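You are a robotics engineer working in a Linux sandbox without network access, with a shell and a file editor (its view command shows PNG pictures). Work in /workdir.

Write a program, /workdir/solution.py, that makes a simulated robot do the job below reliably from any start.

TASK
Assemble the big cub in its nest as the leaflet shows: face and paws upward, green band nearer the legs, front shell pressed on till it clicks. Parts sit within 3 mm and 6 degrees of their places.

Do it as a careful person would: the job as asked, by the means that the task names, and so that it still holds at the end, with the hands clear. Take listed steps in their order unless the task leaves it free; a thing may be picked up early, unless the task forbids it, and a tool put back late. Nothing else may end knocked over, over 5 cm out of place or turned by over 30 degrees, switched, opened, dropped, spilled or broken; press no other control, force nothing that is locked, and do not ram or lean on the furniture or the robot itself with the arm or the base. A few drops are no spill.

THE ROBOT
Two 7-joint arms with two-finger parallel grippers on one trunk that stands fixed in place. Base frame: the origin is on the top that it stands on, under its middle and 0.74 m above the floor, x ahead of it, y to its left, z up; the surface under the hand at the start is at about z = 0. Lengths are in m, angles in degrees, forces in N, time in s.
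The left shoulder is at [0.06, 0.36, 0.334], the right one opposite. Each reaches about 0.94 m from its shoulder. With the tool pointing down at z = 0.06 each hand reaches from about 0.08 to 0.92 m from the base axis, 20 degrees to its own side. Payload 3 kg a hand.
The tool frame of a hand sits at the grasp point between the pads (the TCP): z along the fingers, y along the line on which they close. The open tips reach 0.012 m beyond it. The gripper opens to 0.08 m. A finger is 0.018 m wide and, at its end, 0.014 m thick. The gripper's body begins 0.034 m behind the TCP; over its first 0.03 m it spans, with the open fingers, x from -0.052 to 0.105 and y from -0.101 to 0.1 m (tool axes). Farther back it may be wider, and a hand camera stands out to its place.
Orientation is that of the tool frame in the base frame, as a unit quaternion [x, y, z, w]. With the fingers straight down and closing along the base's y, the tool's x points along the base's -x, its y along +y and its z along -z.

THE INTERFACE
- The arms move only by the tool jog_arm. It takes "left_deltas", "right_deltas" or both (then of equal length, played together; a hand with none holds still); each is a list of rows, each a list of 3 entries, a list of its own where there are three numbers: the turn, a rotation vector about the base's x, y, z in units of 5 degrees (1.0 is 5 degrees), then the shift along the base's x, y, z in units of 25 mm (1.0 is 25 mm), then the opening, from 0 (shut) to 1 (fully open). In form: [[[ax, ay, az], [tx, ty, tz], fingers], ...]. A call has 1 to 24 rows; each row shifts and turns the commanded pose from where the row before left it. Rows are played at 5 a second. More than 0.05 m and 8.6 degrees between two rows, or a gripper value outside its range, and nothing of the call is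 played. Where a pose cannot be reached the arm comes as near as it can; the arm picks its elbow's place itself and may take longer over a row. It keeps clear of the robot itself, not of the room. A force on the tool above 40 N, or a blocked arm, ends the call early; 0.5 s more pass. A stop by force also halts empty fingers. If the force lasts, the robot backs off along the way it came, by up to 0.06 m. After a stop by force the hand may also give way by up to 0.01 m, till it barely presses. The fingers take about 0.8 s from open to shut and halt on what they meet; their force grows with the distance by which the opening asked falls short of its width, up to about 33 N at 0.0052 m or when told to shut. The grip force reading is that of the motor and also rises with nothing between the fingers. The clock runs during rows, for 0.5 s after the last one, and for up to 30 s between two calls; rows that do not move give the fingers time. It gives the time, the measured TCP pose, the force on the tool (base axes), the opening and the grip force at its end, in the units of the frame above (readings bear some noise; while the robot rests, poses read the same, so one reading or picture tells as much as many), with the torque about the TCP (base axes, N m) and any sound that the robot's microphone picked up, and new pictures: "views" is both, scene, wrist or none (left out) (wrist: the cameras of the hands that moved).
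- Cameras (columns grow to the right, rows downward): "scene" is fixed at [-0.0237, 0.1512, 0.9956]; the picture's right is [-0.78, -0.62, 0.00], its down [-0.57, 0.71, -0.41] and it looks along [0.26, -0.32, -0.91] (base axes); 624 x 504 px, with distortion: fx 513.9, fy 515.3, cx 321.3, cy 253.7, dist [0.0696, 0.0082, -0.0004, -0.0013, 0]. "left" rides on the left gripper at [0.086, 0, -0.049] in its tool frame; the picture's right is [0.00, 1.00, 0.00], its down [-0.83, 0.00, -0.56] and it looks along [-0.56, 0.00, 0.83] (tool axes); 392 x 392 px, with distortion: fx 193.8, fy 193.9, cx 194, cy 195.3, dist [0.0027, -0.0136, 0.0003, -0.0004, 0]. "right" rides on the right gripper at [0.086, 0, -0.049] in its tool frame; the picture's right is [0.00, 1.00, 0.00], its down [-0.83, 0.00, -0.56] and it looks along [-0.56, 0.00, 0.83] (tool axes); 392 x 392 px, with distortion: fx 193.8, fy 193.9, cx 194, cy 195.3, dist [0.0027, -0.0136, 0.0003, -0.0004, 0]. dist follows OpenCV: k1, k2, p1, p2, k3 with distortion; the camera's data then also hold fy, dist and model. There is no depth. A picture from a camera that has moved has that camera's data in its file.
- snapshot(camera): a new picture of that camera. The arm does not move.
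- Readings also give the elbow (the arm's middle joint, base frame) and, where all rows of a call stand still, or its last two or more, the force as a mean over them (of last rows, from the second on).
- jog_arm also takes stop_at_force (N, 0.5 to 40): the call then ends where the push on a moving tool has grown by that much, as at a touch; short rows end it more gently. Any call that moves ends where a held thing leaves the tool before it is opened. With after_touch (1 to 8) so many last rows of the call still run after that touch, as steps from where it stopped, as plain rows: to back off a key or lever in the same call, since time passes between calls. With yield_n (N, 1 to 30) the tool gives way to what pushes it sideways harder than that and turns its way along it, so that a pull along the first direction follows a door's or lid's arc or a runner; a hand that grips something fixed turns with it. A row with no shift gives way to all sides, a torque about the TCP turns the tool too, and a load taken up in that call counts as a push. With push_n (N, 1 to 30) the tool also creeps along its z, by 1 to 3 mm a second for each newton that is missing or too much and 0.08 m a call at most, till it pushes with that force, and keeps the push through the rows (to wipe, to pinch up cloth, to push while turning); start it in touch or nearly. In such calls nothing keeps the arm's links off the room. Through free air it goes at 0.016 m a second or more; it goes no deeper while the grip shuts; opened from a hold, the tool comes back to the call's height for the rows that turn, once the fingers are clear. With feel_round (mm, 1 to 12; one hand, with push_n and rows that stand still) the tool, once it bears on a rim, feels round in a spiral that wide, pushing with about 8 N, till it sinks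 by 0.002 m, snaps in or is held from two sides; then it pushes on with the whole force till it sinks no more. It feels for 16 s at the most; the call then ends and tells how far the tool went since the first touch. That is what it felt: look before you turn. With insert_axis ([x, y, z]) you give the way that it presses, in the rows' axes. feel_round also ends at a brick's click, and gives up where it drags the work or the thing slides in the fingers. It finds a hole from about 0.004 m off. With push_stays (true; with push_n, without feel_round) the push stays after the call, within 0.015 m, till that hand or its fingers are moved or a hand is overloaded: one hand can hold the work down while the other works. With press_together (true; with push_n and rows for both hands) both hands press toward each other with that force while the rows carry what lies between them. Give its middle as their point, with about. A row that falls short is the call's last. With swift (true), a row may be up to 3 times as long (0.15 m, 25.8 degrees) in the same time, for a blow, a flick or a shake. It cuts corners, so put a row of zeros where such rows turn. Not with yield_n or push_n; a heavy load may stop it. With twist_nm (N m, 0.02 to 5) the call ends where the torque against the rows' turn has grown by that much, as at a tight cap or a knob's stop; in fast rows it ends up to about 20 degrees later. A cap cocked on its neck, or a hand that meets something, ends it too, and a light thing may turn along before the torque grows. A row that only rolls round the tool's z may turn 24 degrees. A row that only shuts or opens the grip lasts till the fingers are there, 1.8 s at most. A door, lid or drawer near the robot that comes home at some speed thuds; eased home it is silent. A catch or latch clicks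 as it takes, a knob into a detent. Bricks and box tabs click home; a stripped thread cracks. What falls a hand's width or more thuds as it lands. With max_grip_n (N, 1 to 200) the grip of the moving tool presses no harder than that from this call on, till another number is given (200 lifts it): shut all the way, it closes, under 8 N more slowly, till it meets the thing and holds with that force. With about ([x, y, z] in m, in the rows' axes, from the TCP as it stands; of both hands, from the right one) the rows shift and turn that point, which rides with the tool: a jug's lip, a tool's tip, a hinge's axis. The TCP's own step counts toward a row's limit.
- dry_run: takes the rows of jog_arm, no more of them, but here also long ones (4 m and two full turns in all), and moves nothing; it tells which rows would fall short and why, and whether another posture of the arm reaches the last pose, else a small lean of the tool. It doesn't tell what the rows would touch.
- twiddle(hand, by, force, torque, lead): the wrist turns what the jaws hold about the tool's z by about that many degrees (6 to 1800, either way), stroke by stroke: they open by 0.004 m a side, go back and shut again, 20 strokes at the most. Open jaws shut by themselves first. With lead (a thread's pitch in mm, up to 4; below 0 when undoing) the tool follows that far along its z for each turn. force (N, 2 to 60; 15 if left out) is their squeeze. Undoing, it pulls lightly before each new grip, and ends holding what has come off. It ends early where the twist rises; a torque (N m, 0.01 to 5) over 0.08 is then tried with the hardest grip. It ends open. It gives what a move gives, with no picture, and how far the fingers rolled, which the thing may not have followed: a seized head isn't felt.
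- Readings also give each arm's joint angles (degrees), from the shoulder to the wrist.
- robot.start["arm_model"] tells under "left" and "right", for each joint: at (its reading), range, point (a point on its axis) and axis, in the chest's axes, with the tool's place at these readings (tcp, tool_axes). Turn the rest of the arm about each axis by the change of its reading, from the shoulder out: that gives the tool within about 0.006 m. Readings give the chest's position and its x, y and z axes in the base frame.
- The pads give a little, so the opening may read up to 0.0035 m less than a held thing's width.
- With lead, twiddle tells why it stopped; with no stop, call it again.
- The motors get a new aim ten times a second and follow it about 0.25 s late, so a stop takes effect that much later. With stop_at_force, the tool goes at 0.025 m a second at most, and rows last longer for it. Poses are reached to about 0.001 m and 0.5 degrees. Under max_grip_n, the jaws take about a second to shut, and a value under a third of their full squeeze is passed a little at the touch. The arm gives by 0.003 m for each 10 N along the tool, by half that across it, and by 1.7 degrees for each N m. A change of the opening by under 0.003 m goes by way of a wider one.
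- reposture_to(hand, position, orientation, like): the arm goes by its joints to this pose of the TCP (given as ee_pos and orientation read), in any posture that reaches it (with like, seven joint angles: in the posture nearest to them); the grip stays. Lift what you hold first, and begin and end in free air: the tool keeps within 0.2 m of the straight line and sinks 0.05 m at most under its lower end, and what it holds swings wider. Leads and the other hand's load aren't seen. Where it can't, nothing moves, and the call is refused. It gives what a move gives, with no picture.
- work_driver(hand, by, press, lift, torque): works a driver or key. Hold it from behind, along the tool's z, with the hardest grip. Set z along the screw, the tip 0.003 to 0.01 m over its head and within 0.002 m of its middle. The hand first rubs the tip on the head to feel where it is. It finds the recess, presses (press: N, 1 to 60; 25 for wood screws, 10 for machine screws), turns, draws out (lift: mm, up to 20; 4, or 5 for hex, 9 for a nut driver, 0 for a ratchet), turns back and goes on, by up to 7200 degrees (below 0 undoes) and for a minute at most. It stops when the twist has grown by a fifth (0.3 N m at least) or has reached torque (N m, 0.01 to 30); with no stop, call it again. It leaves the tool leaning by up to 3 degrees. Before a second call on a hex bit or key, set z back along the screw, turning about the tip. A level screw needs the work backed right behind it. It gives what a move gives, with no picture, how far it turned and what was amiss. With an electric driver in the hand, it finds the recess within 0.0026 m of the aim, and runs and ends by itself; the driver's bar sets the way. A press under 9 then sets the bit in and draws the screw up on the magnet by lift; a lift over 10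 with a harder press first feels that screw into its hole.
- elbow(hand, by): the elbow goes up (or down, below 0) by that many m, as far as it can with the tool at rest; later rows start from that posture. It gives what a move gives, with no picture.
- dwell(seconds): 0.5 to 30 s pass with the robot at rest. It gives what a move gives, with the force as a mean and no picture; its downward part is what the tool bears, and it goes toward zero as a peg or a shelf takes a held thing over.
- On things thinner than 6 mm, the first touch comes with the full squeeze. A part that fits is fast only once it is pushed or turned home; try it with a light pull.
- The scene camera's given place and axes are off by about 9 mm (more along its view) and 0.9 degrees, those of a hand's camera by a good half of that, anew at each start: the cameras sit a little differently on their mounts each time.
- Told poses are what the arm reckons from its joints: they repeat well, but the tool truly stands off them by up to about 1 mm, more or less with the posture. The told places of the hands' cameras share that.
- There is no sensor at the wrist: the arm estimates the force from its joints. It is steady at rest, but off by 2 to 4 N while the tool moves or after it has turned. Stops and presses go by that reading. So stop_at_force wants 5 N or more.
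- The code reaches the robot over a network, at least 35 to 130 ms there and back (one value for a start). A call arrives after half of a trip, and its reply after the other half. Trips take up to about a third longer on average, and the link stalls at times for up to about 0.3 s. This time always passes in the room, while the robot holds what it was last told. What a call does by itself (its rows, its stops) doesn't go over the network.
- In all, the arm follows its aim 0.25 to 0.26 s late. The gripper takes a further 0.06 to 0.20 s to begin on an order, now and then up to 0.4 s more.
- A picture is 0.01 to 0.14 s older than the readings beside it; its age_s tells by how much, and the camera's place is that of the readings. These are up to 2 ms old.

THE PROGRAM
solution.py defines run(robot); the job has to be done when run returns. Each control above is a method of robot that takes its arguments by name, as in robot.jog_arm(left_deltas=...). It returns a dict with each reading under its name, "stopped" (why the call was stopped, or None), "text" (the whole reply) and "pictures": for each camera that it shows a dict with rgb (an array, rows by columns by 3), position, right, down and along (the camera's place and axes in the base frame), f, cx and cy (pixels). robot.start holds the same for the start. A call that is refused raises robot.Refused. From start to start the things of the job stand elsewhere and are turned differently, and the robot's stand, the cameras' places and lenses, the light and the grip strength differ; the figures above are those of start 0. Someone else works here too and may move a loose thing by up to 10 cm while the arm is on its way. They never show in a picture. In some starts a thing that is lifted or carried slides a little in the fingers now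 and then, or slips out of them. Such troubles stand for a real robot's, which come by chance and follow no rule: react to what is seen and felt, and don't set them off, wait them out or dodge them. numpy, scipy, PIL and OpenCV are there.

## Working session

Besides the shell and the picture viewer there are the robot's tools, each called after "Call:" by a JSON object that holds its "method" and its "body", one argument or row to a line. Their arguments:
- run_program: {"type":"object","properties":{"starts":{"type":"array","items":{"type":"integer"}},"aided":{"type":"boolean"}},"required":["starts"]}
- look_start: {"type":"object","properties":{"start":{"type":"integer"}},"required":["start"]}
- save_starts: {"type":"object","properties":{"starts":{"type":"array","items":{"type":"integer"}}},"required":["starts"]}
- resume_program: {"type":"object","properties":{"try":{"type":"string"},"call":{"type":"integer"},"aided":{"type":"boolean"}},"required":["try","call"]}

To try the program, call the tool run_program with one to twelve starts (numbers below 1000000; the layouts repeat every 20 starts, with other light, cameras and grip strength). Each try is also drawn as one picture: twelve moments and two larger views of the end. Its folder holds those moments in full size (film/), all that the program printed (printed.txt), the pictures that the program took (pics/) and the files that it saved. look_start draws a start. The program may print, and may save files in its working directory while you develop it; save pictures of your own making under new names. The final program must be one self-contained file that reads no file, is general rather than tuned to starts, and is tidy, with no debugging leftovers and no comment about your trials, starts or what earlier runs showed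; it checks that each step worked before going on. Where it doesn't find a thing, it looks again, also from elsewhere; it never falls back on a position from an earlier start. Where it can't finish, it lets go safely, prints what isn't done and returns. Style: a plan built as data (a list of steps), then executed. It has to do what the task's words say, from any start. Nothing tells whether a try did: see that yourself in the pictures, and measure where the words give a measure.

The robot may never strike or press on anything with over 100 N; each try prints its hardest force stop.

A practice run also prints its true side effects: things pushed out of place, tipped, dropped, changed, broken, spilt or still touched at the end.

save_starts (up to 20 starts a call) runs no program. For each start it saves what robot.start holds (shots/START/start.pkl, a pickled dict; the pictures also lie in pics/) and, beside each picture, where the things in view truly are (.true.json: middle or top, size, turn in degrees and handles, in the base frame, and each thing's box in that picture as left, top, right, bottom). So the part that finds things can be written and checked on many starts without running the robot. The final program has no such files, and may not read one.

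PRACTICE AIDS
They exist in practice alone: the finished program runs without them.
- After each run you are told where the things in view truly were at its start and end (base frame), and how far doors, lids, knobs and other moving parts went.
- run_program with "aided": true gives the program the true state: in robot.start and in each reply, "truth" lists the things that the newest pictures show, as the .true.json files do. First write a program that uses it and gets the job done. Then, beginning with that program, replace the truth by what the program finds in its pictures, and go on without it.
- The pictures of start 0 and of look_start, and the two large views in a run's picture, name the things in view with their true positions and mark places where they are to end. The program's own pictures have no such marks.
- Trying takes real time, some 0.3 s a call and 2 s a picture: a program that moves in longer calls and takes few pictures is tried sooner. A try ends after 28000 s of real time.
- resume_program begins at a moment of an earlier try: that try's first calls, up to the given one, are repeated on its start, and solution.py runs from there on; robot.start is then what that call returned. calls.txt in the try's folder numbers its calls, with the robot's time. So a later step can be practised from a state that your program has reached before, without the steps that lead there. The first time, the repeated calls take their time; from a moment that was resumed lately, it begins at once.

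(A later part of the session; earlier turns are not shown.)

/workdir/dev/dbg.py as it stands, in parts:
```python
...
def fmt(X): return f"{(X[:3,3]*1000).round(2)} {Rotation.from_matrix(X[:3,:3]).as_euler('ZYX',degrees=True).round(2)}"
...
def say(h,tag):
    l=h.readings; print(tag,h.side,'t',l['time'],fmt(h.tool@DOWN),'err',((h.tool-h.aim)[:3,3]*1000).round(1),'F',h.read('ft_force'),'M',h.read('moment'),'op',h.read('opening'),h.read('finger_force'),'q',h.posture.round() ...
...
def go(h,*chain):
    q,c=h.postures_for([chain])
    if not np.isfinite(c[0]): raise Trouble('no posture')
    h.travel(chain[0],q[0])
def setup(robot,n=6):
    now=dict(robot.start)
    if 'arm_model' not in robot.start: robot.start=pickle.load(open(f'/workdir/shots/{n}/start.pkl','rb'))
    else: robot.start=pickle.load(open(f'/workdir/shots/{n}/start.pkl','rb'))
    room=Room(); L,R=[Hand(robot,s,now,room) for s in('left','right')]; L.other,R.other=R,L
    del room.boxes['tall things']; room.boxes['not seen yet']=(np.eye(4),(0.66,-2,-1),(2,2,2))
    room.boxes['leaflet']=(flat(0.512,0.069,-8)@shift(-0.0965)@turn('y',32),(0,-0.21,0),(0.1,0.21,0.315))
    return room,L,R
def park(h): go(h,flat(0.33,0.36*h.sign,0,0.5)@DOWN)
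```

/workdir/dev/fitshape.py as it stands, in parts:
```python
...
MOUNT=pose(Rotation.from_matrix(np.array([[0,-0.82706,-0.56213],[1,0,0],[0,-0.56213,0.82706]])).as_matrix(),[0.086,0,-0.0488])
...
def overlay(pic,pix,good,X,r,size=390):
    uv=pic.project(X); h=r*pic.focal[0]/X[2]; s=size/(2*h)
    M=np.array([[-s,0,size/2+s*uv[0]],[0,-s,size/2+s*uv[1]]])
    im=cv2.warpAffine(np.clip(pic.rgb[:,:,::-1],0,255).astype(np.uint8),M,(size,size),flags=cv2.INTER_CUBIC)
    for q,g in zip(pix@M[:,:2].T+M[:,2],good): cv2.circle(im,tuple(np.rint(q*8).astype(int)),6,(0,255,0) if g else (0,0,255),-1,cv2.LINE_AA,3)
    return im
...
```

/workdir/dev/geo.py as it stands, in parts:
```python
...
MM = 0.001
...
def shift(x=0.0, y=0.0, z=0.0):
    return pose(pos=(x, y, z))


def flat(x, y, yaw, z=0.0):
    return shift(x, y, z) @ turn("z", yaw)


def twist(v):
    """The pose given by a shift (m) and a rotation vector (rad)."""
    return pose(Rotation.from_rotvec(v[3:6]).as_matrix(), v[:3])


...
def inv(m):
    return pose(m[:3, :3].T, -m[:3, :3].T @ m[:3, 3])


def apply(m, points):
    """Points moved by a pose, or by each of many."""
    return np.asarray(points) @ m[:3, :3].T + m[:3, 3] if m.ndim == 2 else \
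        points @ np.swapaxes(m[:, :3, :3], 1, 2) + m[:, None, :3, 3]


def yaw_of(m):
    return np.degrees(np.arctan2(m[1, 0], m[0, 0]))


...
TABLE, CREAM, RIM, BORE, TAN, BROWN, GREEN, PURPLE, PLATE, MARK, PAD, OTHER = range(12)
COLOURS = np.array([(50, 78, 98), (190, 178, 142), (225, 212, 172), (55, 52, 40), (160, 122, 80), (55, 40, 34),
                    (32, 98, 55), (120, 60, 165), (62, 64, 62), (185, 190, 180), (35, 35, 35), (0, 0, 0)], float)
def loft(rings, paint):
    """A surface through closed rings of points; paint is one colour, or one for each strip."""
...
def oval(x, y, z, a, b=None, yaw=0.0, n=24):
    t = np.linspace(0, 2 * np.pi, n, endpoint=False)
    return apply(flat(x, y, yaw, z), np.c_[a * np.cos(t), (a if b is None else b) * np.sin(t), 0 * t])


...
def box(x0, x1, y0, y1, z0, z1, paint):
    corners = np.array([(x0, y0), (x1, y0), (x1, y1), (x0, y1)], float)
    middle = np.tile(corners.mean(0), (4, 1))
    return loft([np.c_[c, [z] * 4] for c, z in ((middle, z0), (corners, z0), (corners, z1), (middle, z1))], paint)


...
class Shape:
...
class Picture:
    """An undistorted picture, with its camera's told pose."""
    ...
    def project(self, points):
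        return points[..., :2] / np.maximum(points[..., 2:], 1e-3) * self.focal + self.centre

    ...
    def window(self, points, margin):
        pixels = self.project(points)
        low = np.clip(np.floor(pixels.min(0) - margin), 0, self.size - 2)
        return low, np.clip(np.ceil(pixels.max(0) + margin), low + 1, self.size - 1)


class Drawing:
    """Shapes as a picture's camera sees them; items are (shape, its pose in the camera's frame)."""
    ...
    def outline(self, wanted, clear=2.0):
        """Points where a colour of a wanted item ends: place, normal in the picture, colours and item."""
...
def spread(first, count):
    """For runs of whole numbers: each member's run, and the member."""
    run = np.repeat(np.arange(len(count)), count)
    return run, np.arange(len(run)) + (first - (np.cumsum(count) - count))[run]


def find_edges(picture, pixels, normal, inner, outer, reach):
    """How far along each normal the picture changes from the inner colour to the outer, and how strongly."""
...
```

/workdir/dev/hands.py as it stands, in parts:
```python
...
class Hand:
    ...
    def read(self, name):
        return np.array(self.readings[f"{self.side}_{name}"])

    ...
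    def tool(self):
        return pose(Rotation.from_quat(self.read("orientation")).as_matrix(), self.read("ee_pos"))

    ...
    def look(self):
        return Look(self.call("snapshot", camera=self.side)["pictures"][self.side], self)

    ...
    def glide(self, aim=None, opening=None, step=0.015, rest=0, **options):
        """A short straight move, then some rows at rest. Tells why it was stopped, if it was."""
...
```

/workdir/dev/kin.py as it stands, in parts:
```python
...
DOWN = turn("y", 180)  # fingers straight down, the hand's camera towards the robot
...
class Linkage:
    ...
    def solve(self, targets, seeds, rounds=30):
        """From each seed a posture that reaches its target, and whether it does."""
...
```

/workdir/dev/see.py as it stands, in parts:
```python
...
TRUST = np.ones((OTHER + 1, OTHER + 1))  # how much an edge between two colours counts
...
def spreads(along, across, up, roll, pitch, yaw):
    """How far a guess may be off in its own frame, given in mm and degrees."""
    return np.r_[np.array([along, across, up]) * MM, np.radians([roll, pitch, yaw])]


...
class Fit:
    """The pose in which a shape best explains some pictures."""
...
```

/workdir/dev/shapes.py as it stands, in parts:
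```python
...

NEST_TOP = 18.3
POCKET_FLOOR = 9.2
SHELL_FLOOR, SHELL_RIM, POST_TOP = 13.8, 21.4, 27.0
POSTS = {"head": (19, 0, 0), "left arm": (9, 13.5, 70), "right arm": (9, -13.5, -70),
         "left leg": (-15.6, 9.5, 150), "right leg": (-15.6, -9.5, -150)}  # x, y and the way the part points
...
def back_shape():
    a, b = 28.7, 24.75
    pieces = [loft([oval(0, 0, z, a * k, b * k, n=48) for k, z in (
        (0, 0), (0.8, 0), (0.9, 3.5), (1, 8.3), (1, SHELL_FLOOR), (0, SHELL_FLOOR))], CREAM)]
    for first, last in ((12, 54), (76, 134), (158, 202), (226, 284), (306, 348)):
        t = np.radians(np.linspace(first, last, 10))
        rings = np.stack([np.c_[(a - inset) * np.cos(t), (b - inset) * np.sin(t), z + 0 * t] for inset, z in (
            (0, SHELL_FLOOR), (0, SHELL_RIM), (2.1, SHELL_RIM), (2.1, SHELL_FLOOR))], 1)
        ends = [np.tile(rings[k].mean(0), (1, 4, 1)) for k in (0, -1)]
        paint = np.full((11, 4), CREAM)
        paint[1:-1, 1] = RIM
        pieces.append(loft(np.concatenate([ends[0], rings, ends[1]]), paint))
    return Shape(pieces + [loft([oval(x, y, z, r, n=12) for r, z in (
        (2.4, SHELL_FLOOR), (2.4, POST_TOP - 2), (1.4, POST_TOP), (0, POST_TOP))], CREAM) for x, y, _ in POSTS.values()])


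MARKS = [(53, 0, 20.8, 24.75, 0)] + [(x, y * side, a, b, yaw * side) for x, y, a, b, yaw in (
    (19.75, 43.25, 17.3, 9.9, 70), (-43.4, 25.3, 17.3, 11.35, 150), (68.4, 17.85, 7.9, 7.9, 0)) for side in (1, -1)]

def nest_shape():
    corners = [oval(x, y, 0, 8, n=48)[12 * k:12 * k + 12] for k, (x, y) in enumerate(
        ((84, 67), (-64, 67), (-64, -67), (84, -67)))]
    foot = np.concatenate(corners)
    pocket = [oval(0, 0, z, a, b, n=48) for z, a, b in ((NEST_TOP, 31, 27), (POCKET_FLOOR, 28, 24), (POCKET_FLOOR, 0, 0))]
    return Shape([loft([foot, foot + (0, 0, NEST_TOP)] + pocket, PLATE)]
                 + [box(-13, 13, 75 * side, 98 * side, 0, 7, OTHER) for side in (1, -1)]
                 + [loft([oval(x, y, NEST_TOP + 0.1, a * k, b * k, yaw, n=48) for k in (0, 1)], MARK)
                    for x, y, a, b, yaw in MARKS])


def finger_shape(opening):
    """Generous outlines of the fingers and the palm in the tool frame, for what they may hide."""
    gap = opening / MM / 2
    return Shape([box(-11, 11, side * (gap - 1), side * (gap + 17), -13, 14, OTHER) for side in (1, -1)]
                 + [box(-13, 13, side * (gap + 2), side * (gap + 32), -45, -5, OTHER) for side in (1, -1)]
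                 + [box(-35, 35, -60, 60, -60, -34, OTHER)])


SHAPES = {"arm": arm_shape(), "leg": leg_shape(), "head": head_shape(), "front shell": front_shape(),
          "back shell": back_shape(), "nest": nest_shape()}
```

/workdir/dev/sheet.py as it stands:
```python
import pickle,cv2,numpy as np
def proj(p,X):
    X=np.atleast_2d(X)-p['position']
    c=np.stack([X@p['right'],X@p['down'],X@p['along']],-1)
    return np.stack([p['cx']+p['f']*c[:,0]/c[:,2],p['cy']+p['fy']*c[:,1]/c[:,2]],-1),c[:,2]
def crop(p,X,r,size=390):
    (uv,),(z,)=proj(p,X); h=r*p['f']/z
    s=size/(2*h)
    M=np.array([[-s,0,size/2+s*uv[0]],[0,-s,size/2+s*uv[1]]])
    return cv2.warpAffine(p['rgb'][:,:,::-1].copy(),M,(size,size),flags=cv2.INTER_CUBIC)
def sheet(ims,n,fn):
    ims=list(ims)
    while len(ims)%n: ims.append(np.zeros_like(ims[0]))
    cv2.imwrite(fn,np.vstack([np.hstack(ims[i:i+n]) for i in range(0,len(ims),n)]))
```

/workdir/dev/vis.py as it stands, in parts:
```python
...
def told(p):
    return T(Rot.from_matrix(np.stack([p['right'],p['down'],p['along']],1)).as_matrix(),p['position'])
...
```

View /workdir/v/a.png

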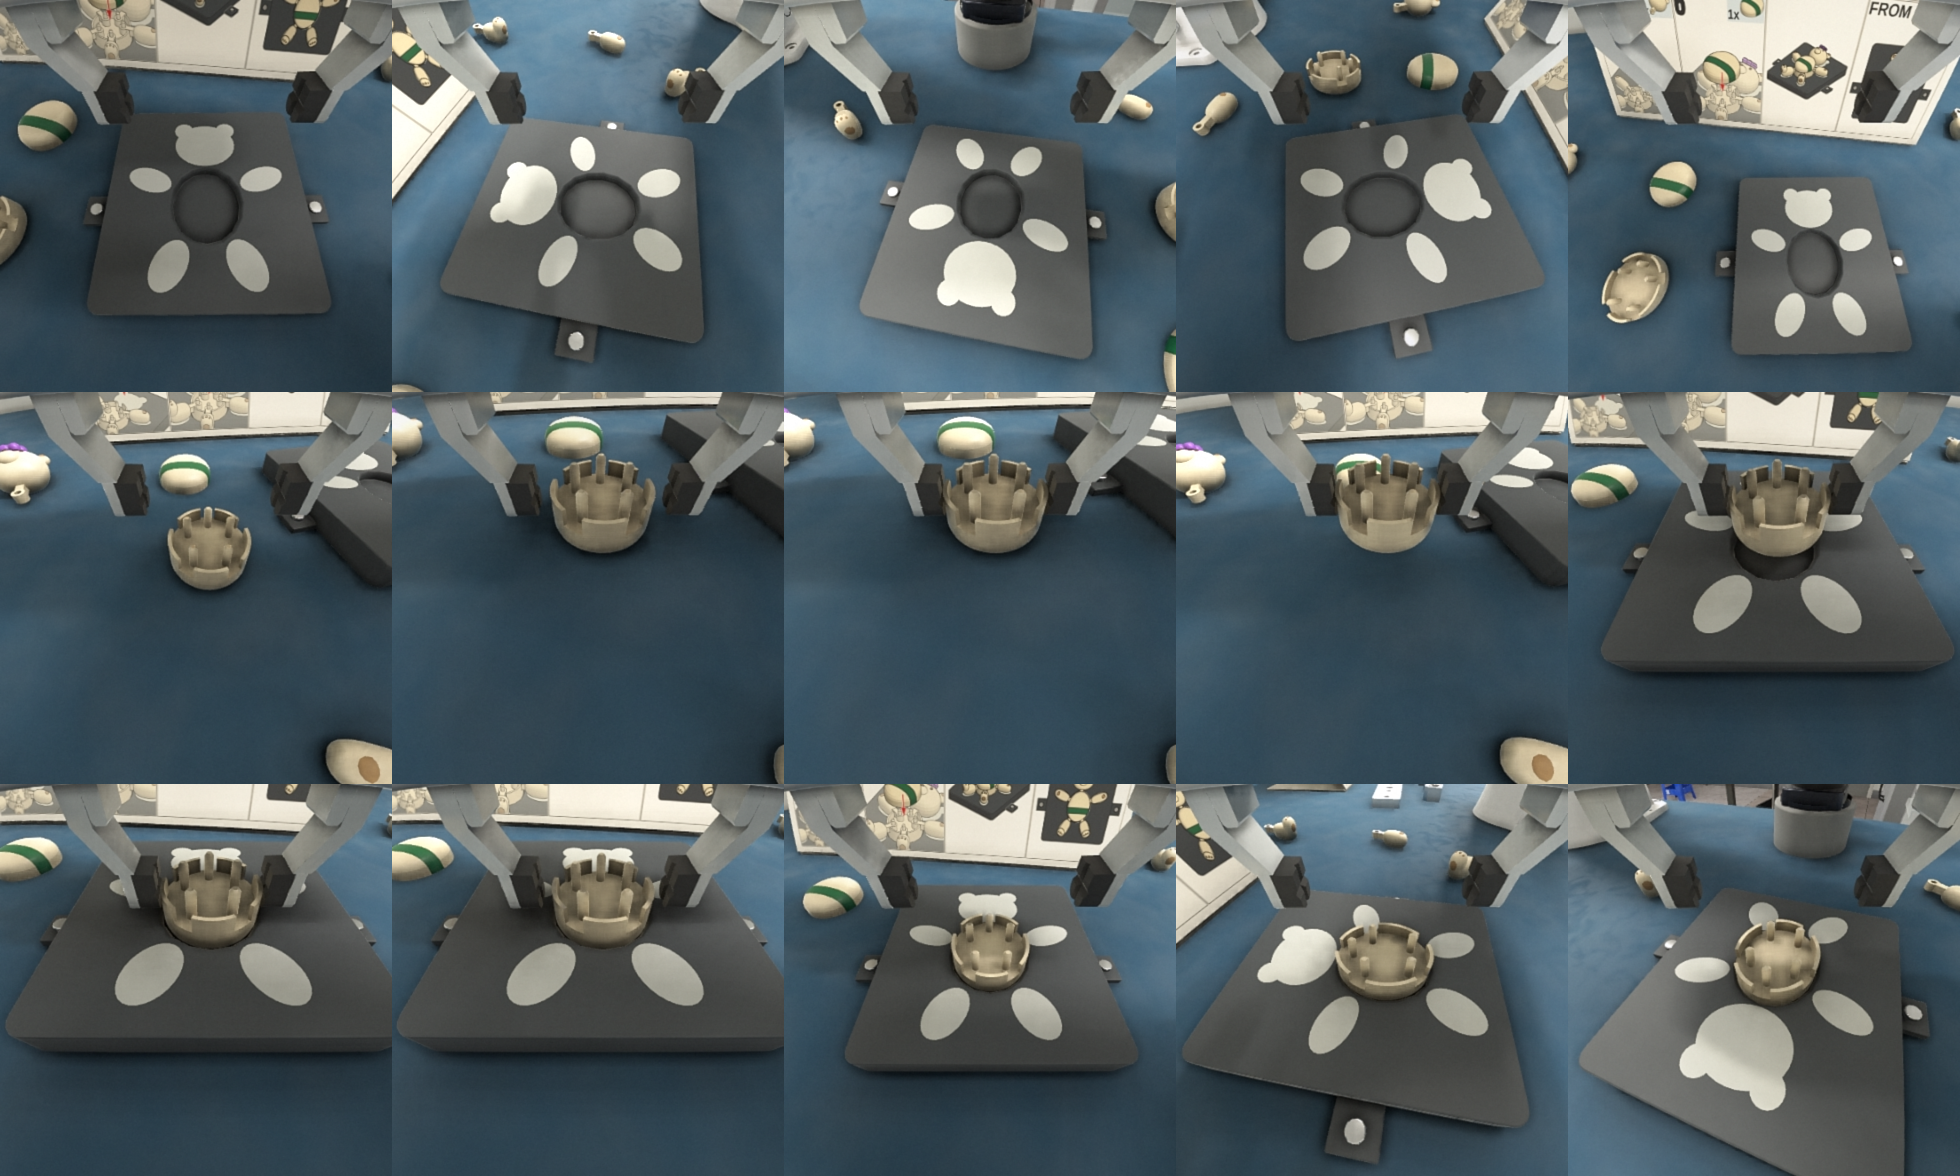

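```bash
cd /workdir/dev; cat > fit2.py <<'E'
import pickle,sys,time,json,os
from see import *
from sheet import sheet
from fitshape import overlay
np.set_printoptions(precision=3,suppress=True,linewidth=170)
def fit(build,P,views,X0s,H0,fixed=(),dof=(1,1,0,0,0,1),reaches=(5,4,3,3,2,2,1.5,1.5),sig=(0.15e-3,0.0007),show=None,r=0.04,prior=1.5,hfree=False,pick=None,scale={}):
    """views: (picture, hand index, opening, index of object pose, others)"""
    P=dict(P); P0=dict(P); keys=[k for k in P if k not in fixed]; Xs=[x.copy() for x in X0s]; D=[np.zeros(7) for v in views]; H=[h.copy() for h in H0]
    nk=len(keys); nx=6*len(Xs); nh=6*len(H)
    dofs=np.broadcast_to(dof,(len(Xs),6)).ravel()
    for it,reach in enumerate(reaches):
        sh=build(P); dV=[(build({**P,k:P[k]+1e-3}).points-sh.points)/1e-3 for k in keys]
        o0=nk+nx+nh; N=o0+7*len(views); A=np.zeros((N,N)); g=np.zeros(N); ims=[]; rs=[]
        for vi,(pic,hi,op,xi,oth) in enumerate(views):
            V=twist(D[vi][:6])@inv(pic.told@H[hi]); M=V@Xs[xi]
            items=[(sh,M),(finger_shape(op),V@pic.told@inv(MOUNT))]+[(s,V@m) for s,m in oth]
            d=Drawing(pic,items,pic.window(apply(M,sh.points),8),3); o=d.outline([0],1.5)
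            tr=TRUST[o['inner'],o['outer']]; o={k:v[tr>0] for k,v in o.items()}; tr=tr[tr>0]
            pix=pic.project(o['place']); off,st=find_edges(pic,pix,o['normal'],o['inner'],o['outer'],reach)
            Xo=apply(inv(M),o['place']); F=sh.faces[o['face']]; tri=sh.points[F]
            E=np.stack([tri[:,1]-tri[:,0],tri[:,2]-tri[:,0]],2); bc=np.einsum('nij,nj->ni',np.linalg.pinv(E,1e-4),Xo-tri[:,0]); bc=np.clip(np.c_[1-bc.sum(1),bc],0,1); bc/=bc.sum(1,keepdims=True)
            Xc=o['place']; n=o['normal']*pic.focal; G=np.c_[n,-(n*Xc[:,:2]).sum(1)/Xc[:,2]]/Xc[:,2:]; Go=G@M[:3,:3]
            J=np.zeros((len(pix),N))
            for k in range(nk): J[:,k]=(Go*np.einsum('ni,nij->nj',bc,dV[k][F])).sum(1)
            J[:,nk+6*xi:nk+6*xi+6]=np.c_[Go,np.cross(Xo,Go)]
            sgn=np.sign(COLOURS[o['inner']].sum(1)-COLOURS[o['outer']].sum(1))
            J[:,nk+nx+6*hi:nk+nx+6*hi+6]=-np.c_[G,np.cross(Xc,G)]
            J[:,o0+7*vi:o0+7*vi+7]=np.c_[G,np.cross(Xc,G),sgn]
            e=off-(0.12+D[vi][6])*sgn; w=tr*np.clip(st/15,0,1)/(1+(e/(0.2*reach))**2)/0.3**2/4
            A+=J.T@(J*w[:,None]); g+=J.T@(w*e); rs.append(e[st>5])
            if show and it==len(reaches)-1: ims.append(overlay(pic,pix,(np.abs(e)<0.5)&(st>3),apply(M,sh.middle),r))
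        pw=np.r_[[1/(prior*scale.get(k,1))**2 for k in keys],np.where(dofs,1e2,1e14),[1e2 if hfree else 1e14]*nh,np.tile([sig[0]**-2]*3+[sig[1]**-2]*3+[0.05**-2],len(views))]
        cur=np.r_[[P[k]-P0[k] for k in keys],np.zeros(nx+nh),np.concatenate(D)]
        damp=np.zeros(N); damp[:nk]=[(1e6 if it<1 else 1/scale.get(k,1)**2) for k in keys]
        dx=np.linalg.solve(A+np.diag(pw+damp),g-pw*cur)
        for k,v in zip(keys,dx): P[k]+=v
        for i in range(len(Xs)): Xs[i]=Xs[i]@twist(dx[nk+6*i:nk+6*i+6])
        for i in range(len(H)): H[i]=H[i]@twist(dx[nk+nx+6*i:nk+nx+6*i+6])
        D=[D[i]+dx[o0+7*i:o0+7+7*i] for i in range(len(views))]
    rs=np.concatenate(rs); sd=np.sqrt(np.diag(np.linalg.inv(A+np.diag(pw))))
    print('n',len(rs),'mad',np.median(np.abs(rs))*1.48,'dil',0.12+np.mean([d[6] for d in D]))
    print(' '.join(f'{k}={P[k]:.2f}({s:.2f})' for k,s in zip(keys,sd)))
    for X in Xs+(H if hfree else []): print(X[:3,3]*1000,Rotation.from_matrix(X[:3,:3]).as_euler('ZYX',degrees=True))
    if show: sheet([ims[i] for i in pick] if pick else ims[:8],4,show)
    return P,Xs,H
def views(run,tags,xi=0,oth=(),side=None):
    L=pickle.load(open(f'../runs/{run}/log.pkl','rb'))
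    return [(Picture(p),int(p.get('side','left')=='right'),p.get('opening',0.08),xi,oth) for p in L if p['tag'] in tags and side in(None,p.get('side','left'))]
E
python3 - <<'E'
from fit2 import *
def nest(P):
    marks=[(P['hx'],0,P['ha'],P['hb'],0)]+[(x,y*s,a,b,w*s) for x,y,a,b,w in((P['ax'],P['ay'],P['aa'],P['ab'],70),(P['lx'],P['ly'],P['la'],P['lb'],150),(P['ex'],P['ey'],P['er'],P['er'],0)) for s in(1,-1)]
    return Shape([box(-72,92,-75,75,0,18,PLATE)]+[loft([oval(x,y,18.1,a*k,b*k,w,n=48) for k in(0,1)],MARK) for x,y,a,b,w in marks])
P=dict(hx=53,ha=20.8,hb=24.75,ax=19.75,ay=43.25,aa=17.3,ab=9.9,lx=-43.4,ly=25.3,la=17.3,lb=11.35,ex=68.4,ey=17.85,er=7.9)
V=views('003_start6',['nest'])+views('010_start6',['nest'],0,side='left')+views('010_start6',['nest'],1,side='right')
H=[np.load('H6.npy'),twist(np.array([ 0.00677306, -0.00440433,  0.00112226, -0.00469593,  0.00174421,  0.00497133]))]
P,Xs,H=fit(nest,P,V,[flat(0.2398,0.0306,0)]*2,H,fixed=('hx',),hfree=True)
P,Xs,H=fit(nest,P,V,Xs,H,fixed=('hx',),hfree=True,reaches=(2,1.5,1.5,1.5))
pickle.dump((H,Xs),open('H6.pkl','wb'))
E
```

```text
n 14417 mad 0.13107970344795564 dil 0.12347801840939229
ha=20.79(0.02) hb=24.74(0.02) ax=19.72(0.02) ay=43.23(0.02) aa=17.27(0.02) ab=9.87(0.02) lx=-43.43(0.03) ly=25.29(0.01) la=17.27(0.02) lb=11.35(0.01) ex=68.38(0.04) ey=17.85(0.03) er=7.86(0.03)
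[239.865  30.634   0.   ] [-0.084  0.     0.   ]
[239.876  30.005  -0.   ] [-0.094 -0.     0.   ]
[ 2.221  4.105 -0.899] [ 0.208  0.369 -0.01 ]
[ 6.797 -4.596  1.418] [ 0.329  0.087 -0.297]
n 14417 mad 0.13145375589428565 dil 0.12359269175123988
ha=20.79(0.02) hb=24.74(0.02) ax=19.72(0.02) ay=43.23(0.02) aa=17.27(0.02) ab=9.87(0.02) lx=-43.43(0.03) ly=25.29(0.01) la=17.27(0.02) lb=11.35(0.01) ex=68.38(0.04) ey=17.85(0.03) er=7.86(0.03)
[239.866  30.634   0.   ] [-0.086  0.     0.   ]
[239.875  30.007  -0.   ] [-0.092 -0.     0.   ]
[ 2.22   4.107 -0.9  ] [ 0.209  0.369 -0.01 ]
[ 6.794 -4.597  1.414] [ 0.328  0.088 -0.297]
```

```bash
cd /workdir/dev; sed -i 's/^NEST_TOP = 18.3/NEST_TOP = 18.0/; s/^POCKET_FLOOR = 9.2/POCKET_FLOOR = 10.0/; s/(19.75, 43.25, 17.3, 9.9, 70), (-43.4, 25.3, 17.3, 11.35, 150), (68.4, 17.85, 7.9, 7.9, 0)/(19.72, 43.23, 17.27, 9.87, 70), (-43.43, 25.29, 17.27, 11.35, 150), (68.38, 17.85, 7.86, 7.86, 0)/' shapes.py
python3 - <<'E'
from fit2 import *
H,N=pickle.load(open('H6.pkl','rb'))
def back(P):
    a,b=P['a'],P['b']; zf,zt=P['zf'],P['zt']
    pieces=[loft([oval(0,0,0,0,0,n=48)]+[oval(0,0,z,a-d,b-d,n=48) for d,z in((P['d0'],0),(P['d1'],2),(P['d2'],5),(P['d3'],9),(P['d4'],zf))]+[oval(0,0,zf,0,0,n=48)],CREAM)]
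    for first,last in ((12, 54), (76, 134), (158, 202), (226, 284), (306, 348)):
        t = np.radians(np.linspace(first, last, 10))
        rings = np.stack([np.c_[(a - inset) * np.cos(t), (b - inset) * np.sin(t), z + 0 * t] for inset, z in ((P['d4'], zf), (0, zt), (P['w'], zt), (P['w'], zf))], 1)
        ends = [np.tile(rings[k].mean(0), (1, 4, 1)) for k in (0, -1)]
        paint = np.full((11, 4), CREAM); paint[1:-1, 1] = RIM
        pieces.append(loft(np.concatenate([ends[0], rings, ends[1]]), paint))
    return Shape(pieces + [loft([oval(x, y, z, r, n=12) for r, z in ((P['r'], zf), (P['r'], P['zp'] - 2), (P['rp'], P['zp']), (0, P['zp']))], CREAM) for x, y, _ in POSTS.values()])
P=dict(a=28.7,b=24.75,zf=13.8,zt=21.4,w=2.1,d0=10,d1=6,d2=3,d3=1,d4=0,r=2.4,zp=27,rp=1.4)
nest=[(SHAPES['nest'],N[1])]
V=views('003_start6',['back'])+views('010_start6',['back hover','back at'],1)+views('010_start6',['back lifted'],2)+views('010_start6',['back open','back placed'],3,nest)
k=V[14][0]; G=shift(-0.003,0,0.0238)@DOWN
Xs=[flat(0.2194,0.19717,-14.72),flat(0.2194,0.1966,-14.72),k.told@inv(MOUNT)@inv(G),N[1]@shift(z=0.01)]
dof=[(1,1,0,0,0,1)]*2+[(1,1,1,1,1,1),(1,1,0,0,0,1)]
for i in range(2):
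    P,Xs,_=fit(back,P,V,Xs,H,dof=dof,show='../v/back.png',pick=[2,5,12,13,14,15,16,18],scale=dict(d0=3,d1=3,d2=2))
print(inv(N[1])@Xs[3], inv(Xs[2])@k.told@inv(MOUNT))
E
```

```text
n 10931 mad 0.18234849409988643 dil 0.12317553488858501
a=28.72(0.03) b=24.78(0.02) zf=13.16(0.09) zt=20.73(0.08) w=2.06(0.01) d0=10.00(4.50) d1=5.64(0.14) d2=3.36(0.09) d3=1.83(0.11) d4=0.01(0.01) r=2.65(0.05) zp=26.43(0.12) rp=1.72(0.11)
[219.483 197.06   -0.   ] [-14.578   0.      0.   ]
[218.796 196.426  -0.   ] [-14.617   0.      0.   ]
[211.473 198.557  32.689] [-15.24    2.749  -0.256]
[240.008  29.729  10.   ] [ 0.366 -0.     0.   ]
n 10917 mad 0.1779836489651407 dil 0.12386023113407926
a=28.71(0.02) b=24.77(0.02) zf=13.20(0.08) zt=20.77(0.07) w=2.06(0.01) d0=10.00(4.50) d1=7.16(0.25) d2=3.76(0.07) d3=2.45(0.20) d4=0.01(0.01) r=2.61(0.05) zp=26.36(0.12) rp=1.82(0.11)
[219.48  197.063  -0.   ] [-14.582   0.      0.   ]
[218.696 196.451  -0.   ] [-14.584   0.      0.   ]
[208.187 199.407  34.366] [-14.856   3.843  -0.431]
[240.013  29.736  10.   ] [ 0.401 -0.     0.   ]
[[ 1.    -0.009 -0.     0.   ]
 [ 0.009  1.    -0.    -0.   ]
 [ 0.     0.     1.     0.01 ]
 [ 0.     0.     0.     1.   ]] [[-0.998 -0.001  0.07   0.006]
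 [-0.     1.     0.006 -0.001]
 [-0.07   0.006 -0.997  0.019]
 [ 0.     0.     0.     1.   ]]
```

View /workdir/v/back.png

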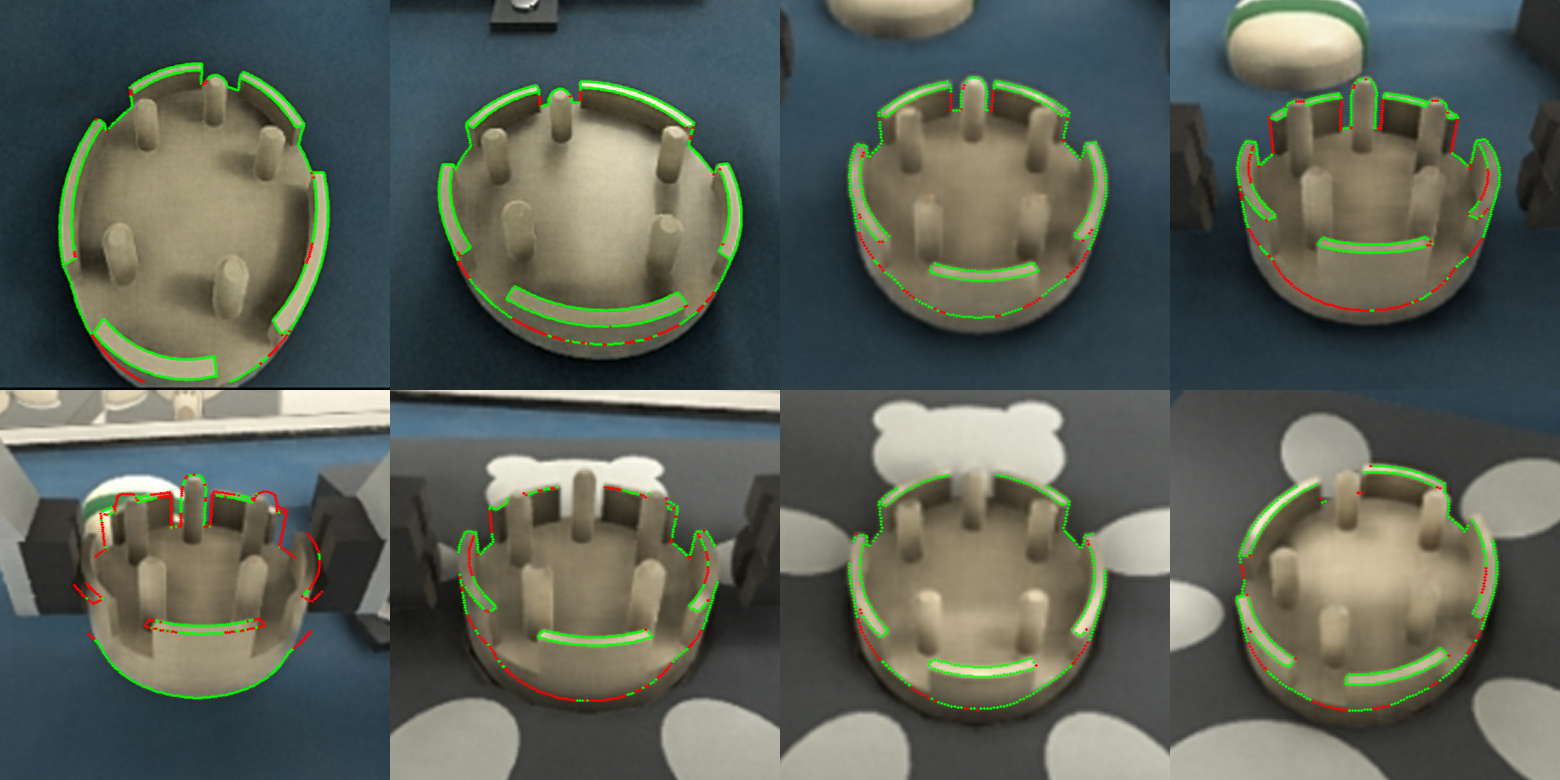

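```bash
cd /workdir/dev; cat > f3.py <<'E'
from fit2 import *
H,N=pickle.load(open('H6.pkl','rb'))
def back(P):
    a,b=P['a'],P['b']; zf,zt=P['zf'],P['zt']
    pieces=[loft([oval(0,0,0,0,0,n=48)]+[oval(0,0,z,a-d,b-d*b/a,n=48) for d,z in((P['d0'],0),(P['d1'],2),(P['d2'],4.5),(P['d3'],8),(0,zf))]+[oval(0,0,zf,0,0,n=48)],CREAM)]
    for first,last in ((12, 54), (76, 134), (158, 202), (226, 284), (306, 348)):
        t = np.radians(np.linspace(first, last, 10))
        rings = np.stack([np.c_[(a - inset) * np.cos(t), (b - inset) * np.sin(t), z + 0 * t] for inset, z in ((0, zf), (0, zt), (P['w'], zt), (P['w'], zf))], 1)
        ends = [np.tile(rings[k].mean(0), (1, 4, 1)) for k in (0, -1)]
        paint = np.full((11, 4), CREAM); paint[1:-1, 1] = RIM
        pieces.append(loft(np.concatenate([ends[0], rings, ends[1]]), paint))
    return Shape(pieces + [loft([oval(x, y, z, r, n=12) for r, z in ((P['r'], zf), (P['r'], P['zp'] - 2), (P['rp'], P['zp']), (0, P['zp']))], CREAM) for x, y, _ in POSTS.values()])
P=dict(a=28.7,b=24.75,zf=13.2,zt=20.8,w=2.1,d0=5,d1=2.5,d2=1,d3=0.2,r=2.4,zp=26.6,rp=1.4)
nest=[(SHAPES['nest'],N[1])]
V=views('003_start6',['back'])+views('010_start6',['back hover','back at'],1)+views('010_start6',['back lifted'],2)+views('010_start6',['back open','back placed'],3,nest)
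k=V[14][0]; G=shift(-0.003,0,0.0232)@DOWN
Xs=[flat(0.2194,0.19717,-14.72),flat(0.2188,0.1966,-14.72),k.told@inv(MOUNT)@inv(G),N[1]@shift(z=0.01)]
dof=[(1,1,0,0,0,1)]*2+[(1,1,1,1,1,1),(1,1,0,0,0,1)]
for i in range(2):
    P,Xs,_=fit(back,P,V,Xs,H,dof=dof,show='../v/back.png',pick=[2,5,12,13,14,15,16,18],reaches=(3,3,3,2,2,1.5,1.5))
print(inv(N[1])@Xs[3], inv(Xs[2])@k.told@inv(MOUNT))
E
python3 f3.py
```

```text
n 11169 mad 0.18250341112004803 dil 0.12441541559859515
a=28.65(0.02) b=24.72(0.02) zf=13.39(0.07) zt=20.96(0.06) w=2.06(0.01) d0=5.41(0.70) d1=3.28(0.68) d2=0.80(0.05) d3=-0.22(0.02) r=2.65(0.05) zp=26.88(0.10) rp=1.53(0.12)
[219.449 197.1     0.   ] [-14.588  -0.      0.   ]
[218.53  196.517  -0.   ] [-14.622   0.      0.   ]
[218.41  196.097  28.956] [-14.618   0.093  -0.066]
[239.983  29.748  10.   ] [ 0.374 -0.     0.   ]
n 11158 mad 0.1824793458149415 dil 0.12548287340931225
a=28.61(0.02) b=24.68(0.02) zf=13.54(0.07) zt=21.10(0.06) w=2.05(0.01) d0=5.54(1.50) d1=3.45(1.50) d2=0.97(0.06) d3=-0.25(0.02) r=2.66(0.05) zp=27.02(0.11) rp=1.48(0.12)
[219.432 197.112  -0.   ] [-14.59  -0.     0.  ]
[218.356 196.575  -0.   ] [-14.622   0.      0.   ]
[218.161 196.197  28.949] [-14.512   0.15   -0.095]
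[239.943  29.802  10.   ] [ 0.386 -0.     0.   ]
[[ 1.    -0.008 -0.     0.   ]
 [ 0.008  1.    -0.    -0.   ]
 [ 0.     0.     1.     0.01 ]
 [ 0.     0.     0.     1.   ]] [[-1.     0.005  0.006 -0.003]
 [ 0.005  1.     0.    -0.   ]
 [-0.006  0.    -1.     0.024]
 [ 0.     0.     0.     1.   ]]
```

View /workdir/v/back.png

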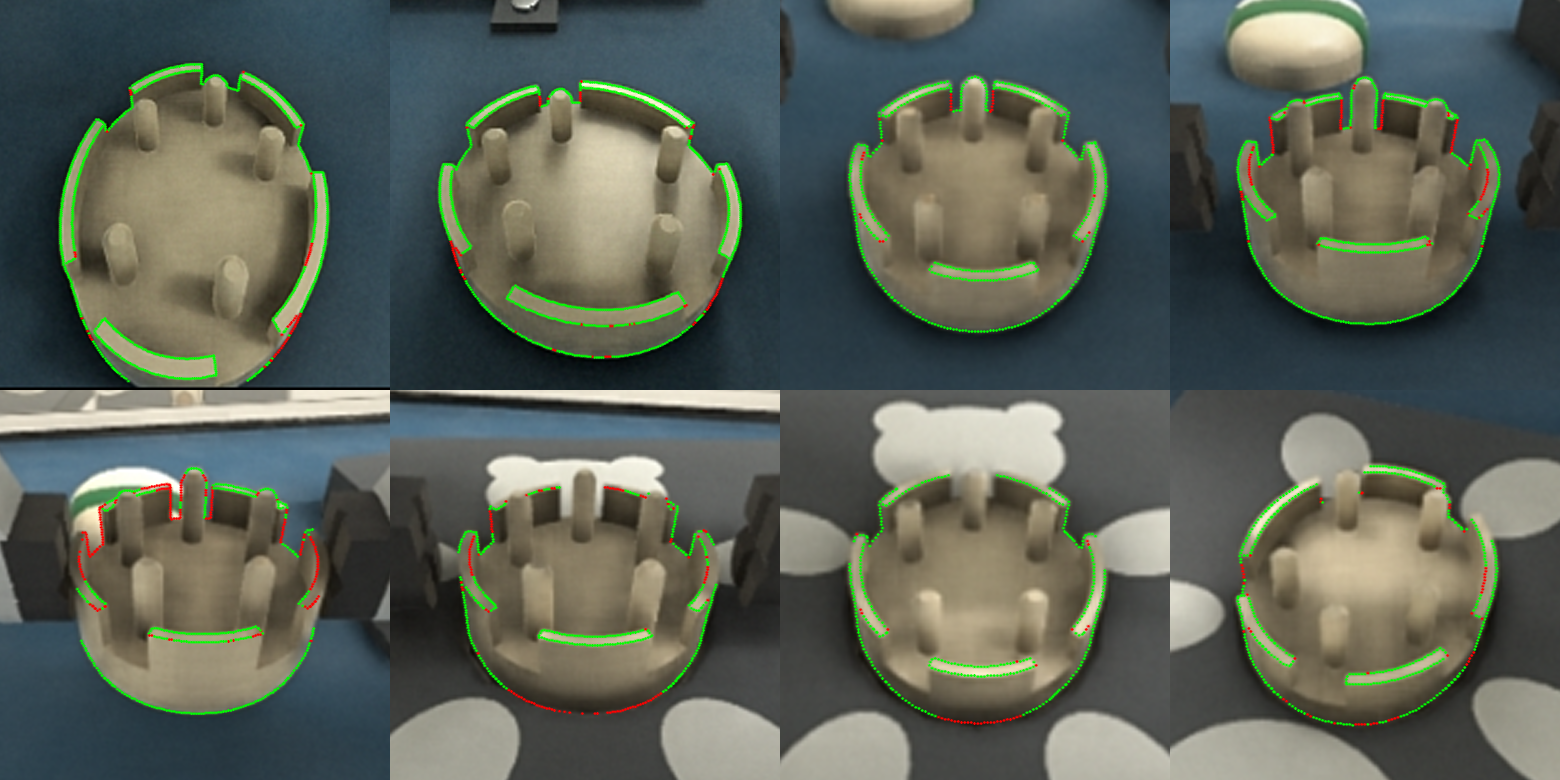

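```bash
cd /workdir/dev; python3 - <<'E'
s=open('shapes.py').read()
s=s.replace('13.8, 21.4, 27.0','13.5, 21.1, 27.0').replace('a, b = 28.7, 24.75','a, b = 28.62, 24.7').replace('(0, 0), (0.8, 0), (0.9, 3.5), (1, 8.3), (1, SHELL_FLOOR)','(0, 0), (0.81, 0), (0.895, 2), (0.967, 4.5), (1.008, 8), (1, SHELL_FLOOR)').replace('(2.1, SHELL_RIM), (2.1, SHELL_FLOOR)','(2.05, SHELL_RIM), (2.05, SHELL_FLOOR)').replace('(2.4, SHELL_FLOOR), (2.4, POST_TOP - 2), (1.4, POST_TOP)','(2.6, SHELL_FLOOR), (2.6, POST_TOP - 2), (1.5, POST_TOP)').replace('(POCKET_FLOOR, 28, 24)','(NEST_TOP - 2, 29.6, 25.6), (POCKET_FLOOR, 28, 24)')
open('shapes.py','w').write(s)
E
cat > e9.py <<'E'
def run(robot):
    room,L,R=setup(robot)
    (L.correction,R.correction),(N,_)=pickle.load(open('/workdir/dev/H6.pkl','rb'))
    room.boxes['nest']=(N,(-0.072,-0.075,-1),(0.092,0.075,0.018))
    shell=N@shift(z=0.01); built=[(SHAPES['nest'],N),(SHAPES['back shell'],shell)]; room.clouds['shell']=apply(shell,SHAPES['back shell'].cloud)
    jobs=[(L,'leg','left leg',flat(0.1516,-0.1493,42.4),0.0145,0.036),(L,'leg','right leg',flat(0.422,-0.199,166)@shift(-0.0212),0.0145,0.036),(L,'arm','right arm',flat(0.2833,-0.2089,153),0.0145,0.034),(R,'head','head',flat(0.3252,0.335,7.1),0.019,0.064)]
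    for i,j in enumerate(jobs): room.clouds[j[2]]=apply(j[3],SHAPES[j[1]].cloud)
    park(R)
    for h,kind,post,X,z,op in jobs:
        print('=====',post)
        if h is R: park(L)
        S=SHAPES[kind]; G=shift(0.033 if kind=='head' else 0.030,0,z)@DOWN
        go(h,X@shift(z=0.035)@G,X@G); h.glide(opening=op+0.01,rest=2); k=look(h,kind+' hover')
        f=Fit([k],S,X,spreads(3,3,0.2,2,2,5),reaches=(8,6,4,3,2,2,1.5)); X=flat(f.place[0,3],f.place[1,3],yaw_of(f.place)); print(fmt(f.place),f.match,f.seen)
        h.glide(X@G,opening=op,rest=2); say(h,'at'); k=look(h,kind+' at')
        f=Fit([k],S,f.place,spreads(3,3,0.2,2,2,5)); print(fmt(f.place),f.match,f.seen); G=inv(f.place)@k.tool
        h.glide(opening=0,max_grip_n=20,rest=2); say(h,'shut'); del room.clouds[post]
        h.glide(shift(z=0.025)@h.aim,rest=2); say(h,'lifted'); k=look(h,kind+' lifted')
        f=Fit([k],S,k.tool@inv(G),spreads(1,1,1,2,3,3)); print('before',fmt(G@DOWN)); G=inv(f.place)@k.tool; print('in hand',fmt(G@DOWN),f.spread.round(4),f.match,f.seen)
        h.load=apply(inv(G),S.sketch); x,y,yaw=POSTS[post]; seat=flat(x*MM,y*MM,yaw,0.008)
        go(h,shell@seat@shift(z=0.024)@G); h.glide(rest=2)
        for up in (0.0155,0.009):
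            say(h,'over'); k=look(h,kind+' over')
            f=Fit([k],S,k.tool@inv(G),spreads(0.5,0.5,0.5,1,1,1),built,reaches=(3,2,2,1.5)); print('in hand',fmt(inv(f.place)@k.tool@DOWN),f.spread.round(4),f.match,f.seen)
            s=Fit([k],SHAPES['back shell'],shell,spreads(1,1,0.5,0.2,0.2,1),built[:1]+built[2:]+[(S,f.place)],reaches=(4,3,2,2,1.5)); print('shell',fmt(inv(N)@s.place),s.spread.round(4),s.match,s.seen)
            n=Fit([k],SHAPES['nest'],N,spreads(1,1,0.5,0.2,0.2,1),built[1:]+[(S,f.place)],reaches=(4,3,2,2,1.5)); print('nest',fmt(inv(N)@n.place),n.spread.round(4),n.match,n.seen)
            print('part on seat',fmt(inv(s.place@seat)@f.place))
            want=s.place@seat@shift(z=up); h.glide(want@inv(f.place)@h.aim,rest=2,step=0.004)
        top=h.aim
        for dz in (0.003,0.005,0.007,0.008,0.009,0.010):
            h.glide(shift(z=-dz)@top,rest=2); say(h,f'down {dz}')
            if h.read('ft_force')[2]>5: break
        look(h,kind+' down'); h.glide(opening=op-0.006,rest=2); say(h,'open'); h.load=h.load[:0]
        h.glide(shift(z=0.035)@h.aim,rest=2); k=look(h,kind+' placed')
        f=Fit([k],S,shell@seat,spreads(1,1,1,2,2,3),built); print('placed',fmt(inv(shell@seat)@f.place),f.spread.round(4),f.match,f.seen)
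        built.append((S,f.place)); room.clouds[post]=apply(f.place,S.cloud)
E
./mk.sh geo.py kin.py shapes.py room.py hands.py see.py dbg.py e9.py
```

```text
(no output)
```

Call:
{"method": "resume_program", "body": {
  "try": "runs/010_start6",
  "call": 122,
  "aided": true
}}

```text
start 6: the program ran to its end; ended at 309 s after 108 calls; force stops 1, the hardest at 40 N; side effects: none; picture: runs/011_start6/film.png
truly, at the start (base frame, m): back shell middle [0.22, 0.196, 0.014], turned -104.0 degrees; big cub arm middle [0.265, -0.2, 0.009], turned 63.0 degrees; big cub arm middle [0.093, 0.162, 0.009], turned -34.0 degrees; big cub leg middle [0.167, -0.136, 0.014], turned -47.0 degrees; big cub leg middle [0.422, -0.199, 0.014], turned 76.0 degrees; big cub head middle [0.351, 0.338, 0.018], turned -83.0 degrees; front shell middle [0.332, 0.187, 0.009], turned -105.0 degrees; big cub leaflet middle [0.512, 0.069, 0.133], turned -98.0 degrees
truly, at the end (base frame, m): back shell middle [0.24, 0.029, 0.024], turned -90.0 degrees; big cub arm middle [0.257, -0.004, 0.027], turned -160.0 degrees; big cub arm middle [0.093, 0.162, 0.009], turned -34.0 degrees; big cub leg middle [0.206, 0.049, 0.032], turned 60.0 degrees; big cub leg middle [0.422, -0.199, 0.014], turned 76.0 degrees; big cub head middle [0.285, 0.03, 0.036], turned -90.0 degrees; front shell middle [0.332, 0.187, 0.009], turned -105.0 degrees; big cub leaflet middle [0.518, 0.066, 0.133], turned -96.0 degrees
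024 0.0026] 0.9397026431718067 353.19999999999993
nest [ 0.48 -0.46 -0.31] [-0.01  0.01 -0.01] [0.0002 0.0002 0.0002 0.0017 0.0021 0.0008] 0.9203980099502488 392.0
part on seat [-0.2   0.16 24.38] [-0.09  0.42 -0.17]
over right t 296.2 [291.   29.3  53.1] [-0.35 -0.23  0.69] err [-0.1 -0.8  0.1] F [-0.2 -0.9 -1. ] M [ 0.07 -0.12  0.13] op 0.0464 18.9 q [ 61.  19.  -1. 146.   2.  15.  58.] ['stops so far: 1, the hardest at 40 N']
in hand [32.13 -0.26 19.81] [-0.13  0.12  0.87] [0.0003 0.0002 0.0002 0.0055 0.004  0.0035] 0.474857892435505 218.7
shell [ 0.32 -1.31  9.69] [-0.2  -0.13 -0.02] [0.0002 0.0002 0.0002 0.0025 0.0022 0.0023] 0.9489822210770426 378.09999999999997
nest [ 0.28 -0.53 -0.33] [-0.02  0.04  0.01] [0.0002 0.0002 0.0002 0.0015 0.002  0.0008] 0.9508599508599509 397.0
part on seat [-0.45 -0.58 15.5 ] [ 0.04 -0.21 -0.16]
down 0.003 right t 300.6 [291.8  30.3  43.7] [-0.34  0.23  1.03] err [ 0.1 -0.3  0.3] F [-1.2 -1.1 -0.3] M [ 0.09 -0.19  0.18] op 0.0464 18.8 q [ 60.  20.   0. 145.   3.  14.  57.] ['stops so far: 1, the hardest at 40 N']
down 0.005 right t 301.7 [291.6  30.3  41.2] [-0.34  0.23  1.03] err [-0.1 -0.3 -0.2] F [-0.7 -0.7  0.3] M [ 0.05 -0.11  0.18] op 0.0464 18.5 q [ 60.  21.   0. 145.   3.  13.  57.] ['stops so far: 1, the hardest at 40 N']
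down 0.007 right t 302.9 [291.6  30.3  39.5] [-0.34  0.23  1.03] err [-0.1 -0.3  0.1] F [-1.   0.   0.4] M [ 0.05 -0.16  0.19] op 0.0464 18.8 q [ 60.  21.   0. 145.   3.  13.  57.] ['stops so far: 1, the hardest at 40 N']
down 0.008 right t 304.0 [291.8  30.4  38.4] [-0.34  0.23  1.03] err [ 0.1 -0.2 -0. ] F [-1.   0.   0.6] M [ 0.01 -0.19  0.24] op 0.0464 18.9 q [ 60.  22.   0. 145.   3.  13.  57.] ['stops so far: 1, the hardest at 40 N']
down 0.009 right t 305.2 [291.7  30.4  37.1] [-0.34  0.23  1.03] err [ 0.  -0.2 -0.3] F [-0.6  0.   1. ] M [ 0.05 -0.16  0.19] op 0.0464 18.7 q [ 60.  22.   0. 145.   3.  13.  57.] ['stops so far: 1, the hardest at 40 N']
down 0.01 right t 306.4 [291.8  30.6  36.6] [-0.34  0.12  1.03] err [0.1 0.  0.2] F [-0.4 -0.1  2.1] M [ 0.1  -0.11  0.12] op 0.0464 19.0 q [ 60.  22.   0. 145.   3.  13.  57.] ['stops so far: 1, the hardest at 40 N']
open right t 307.8 [291.8  30.6  36.6] [-0.34  0.12  0.92] err [0.1 0.  0.2] F [-0.5 -0.8  0.8] M [ 0.15 -0.12  0.13] op 0.0585 0.1 q [ 60.  22.   0. 145.   3.  13.  57.] ['stops so far: 1, the hardest at 40 N']
placed [ 0.04 -0.57 -0.09] [-0.28  0.01  0.13] [0.0003 0.0002 0.0003 0.0043 0.0054 0.0047] 0.8040109389243395 209.4
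```

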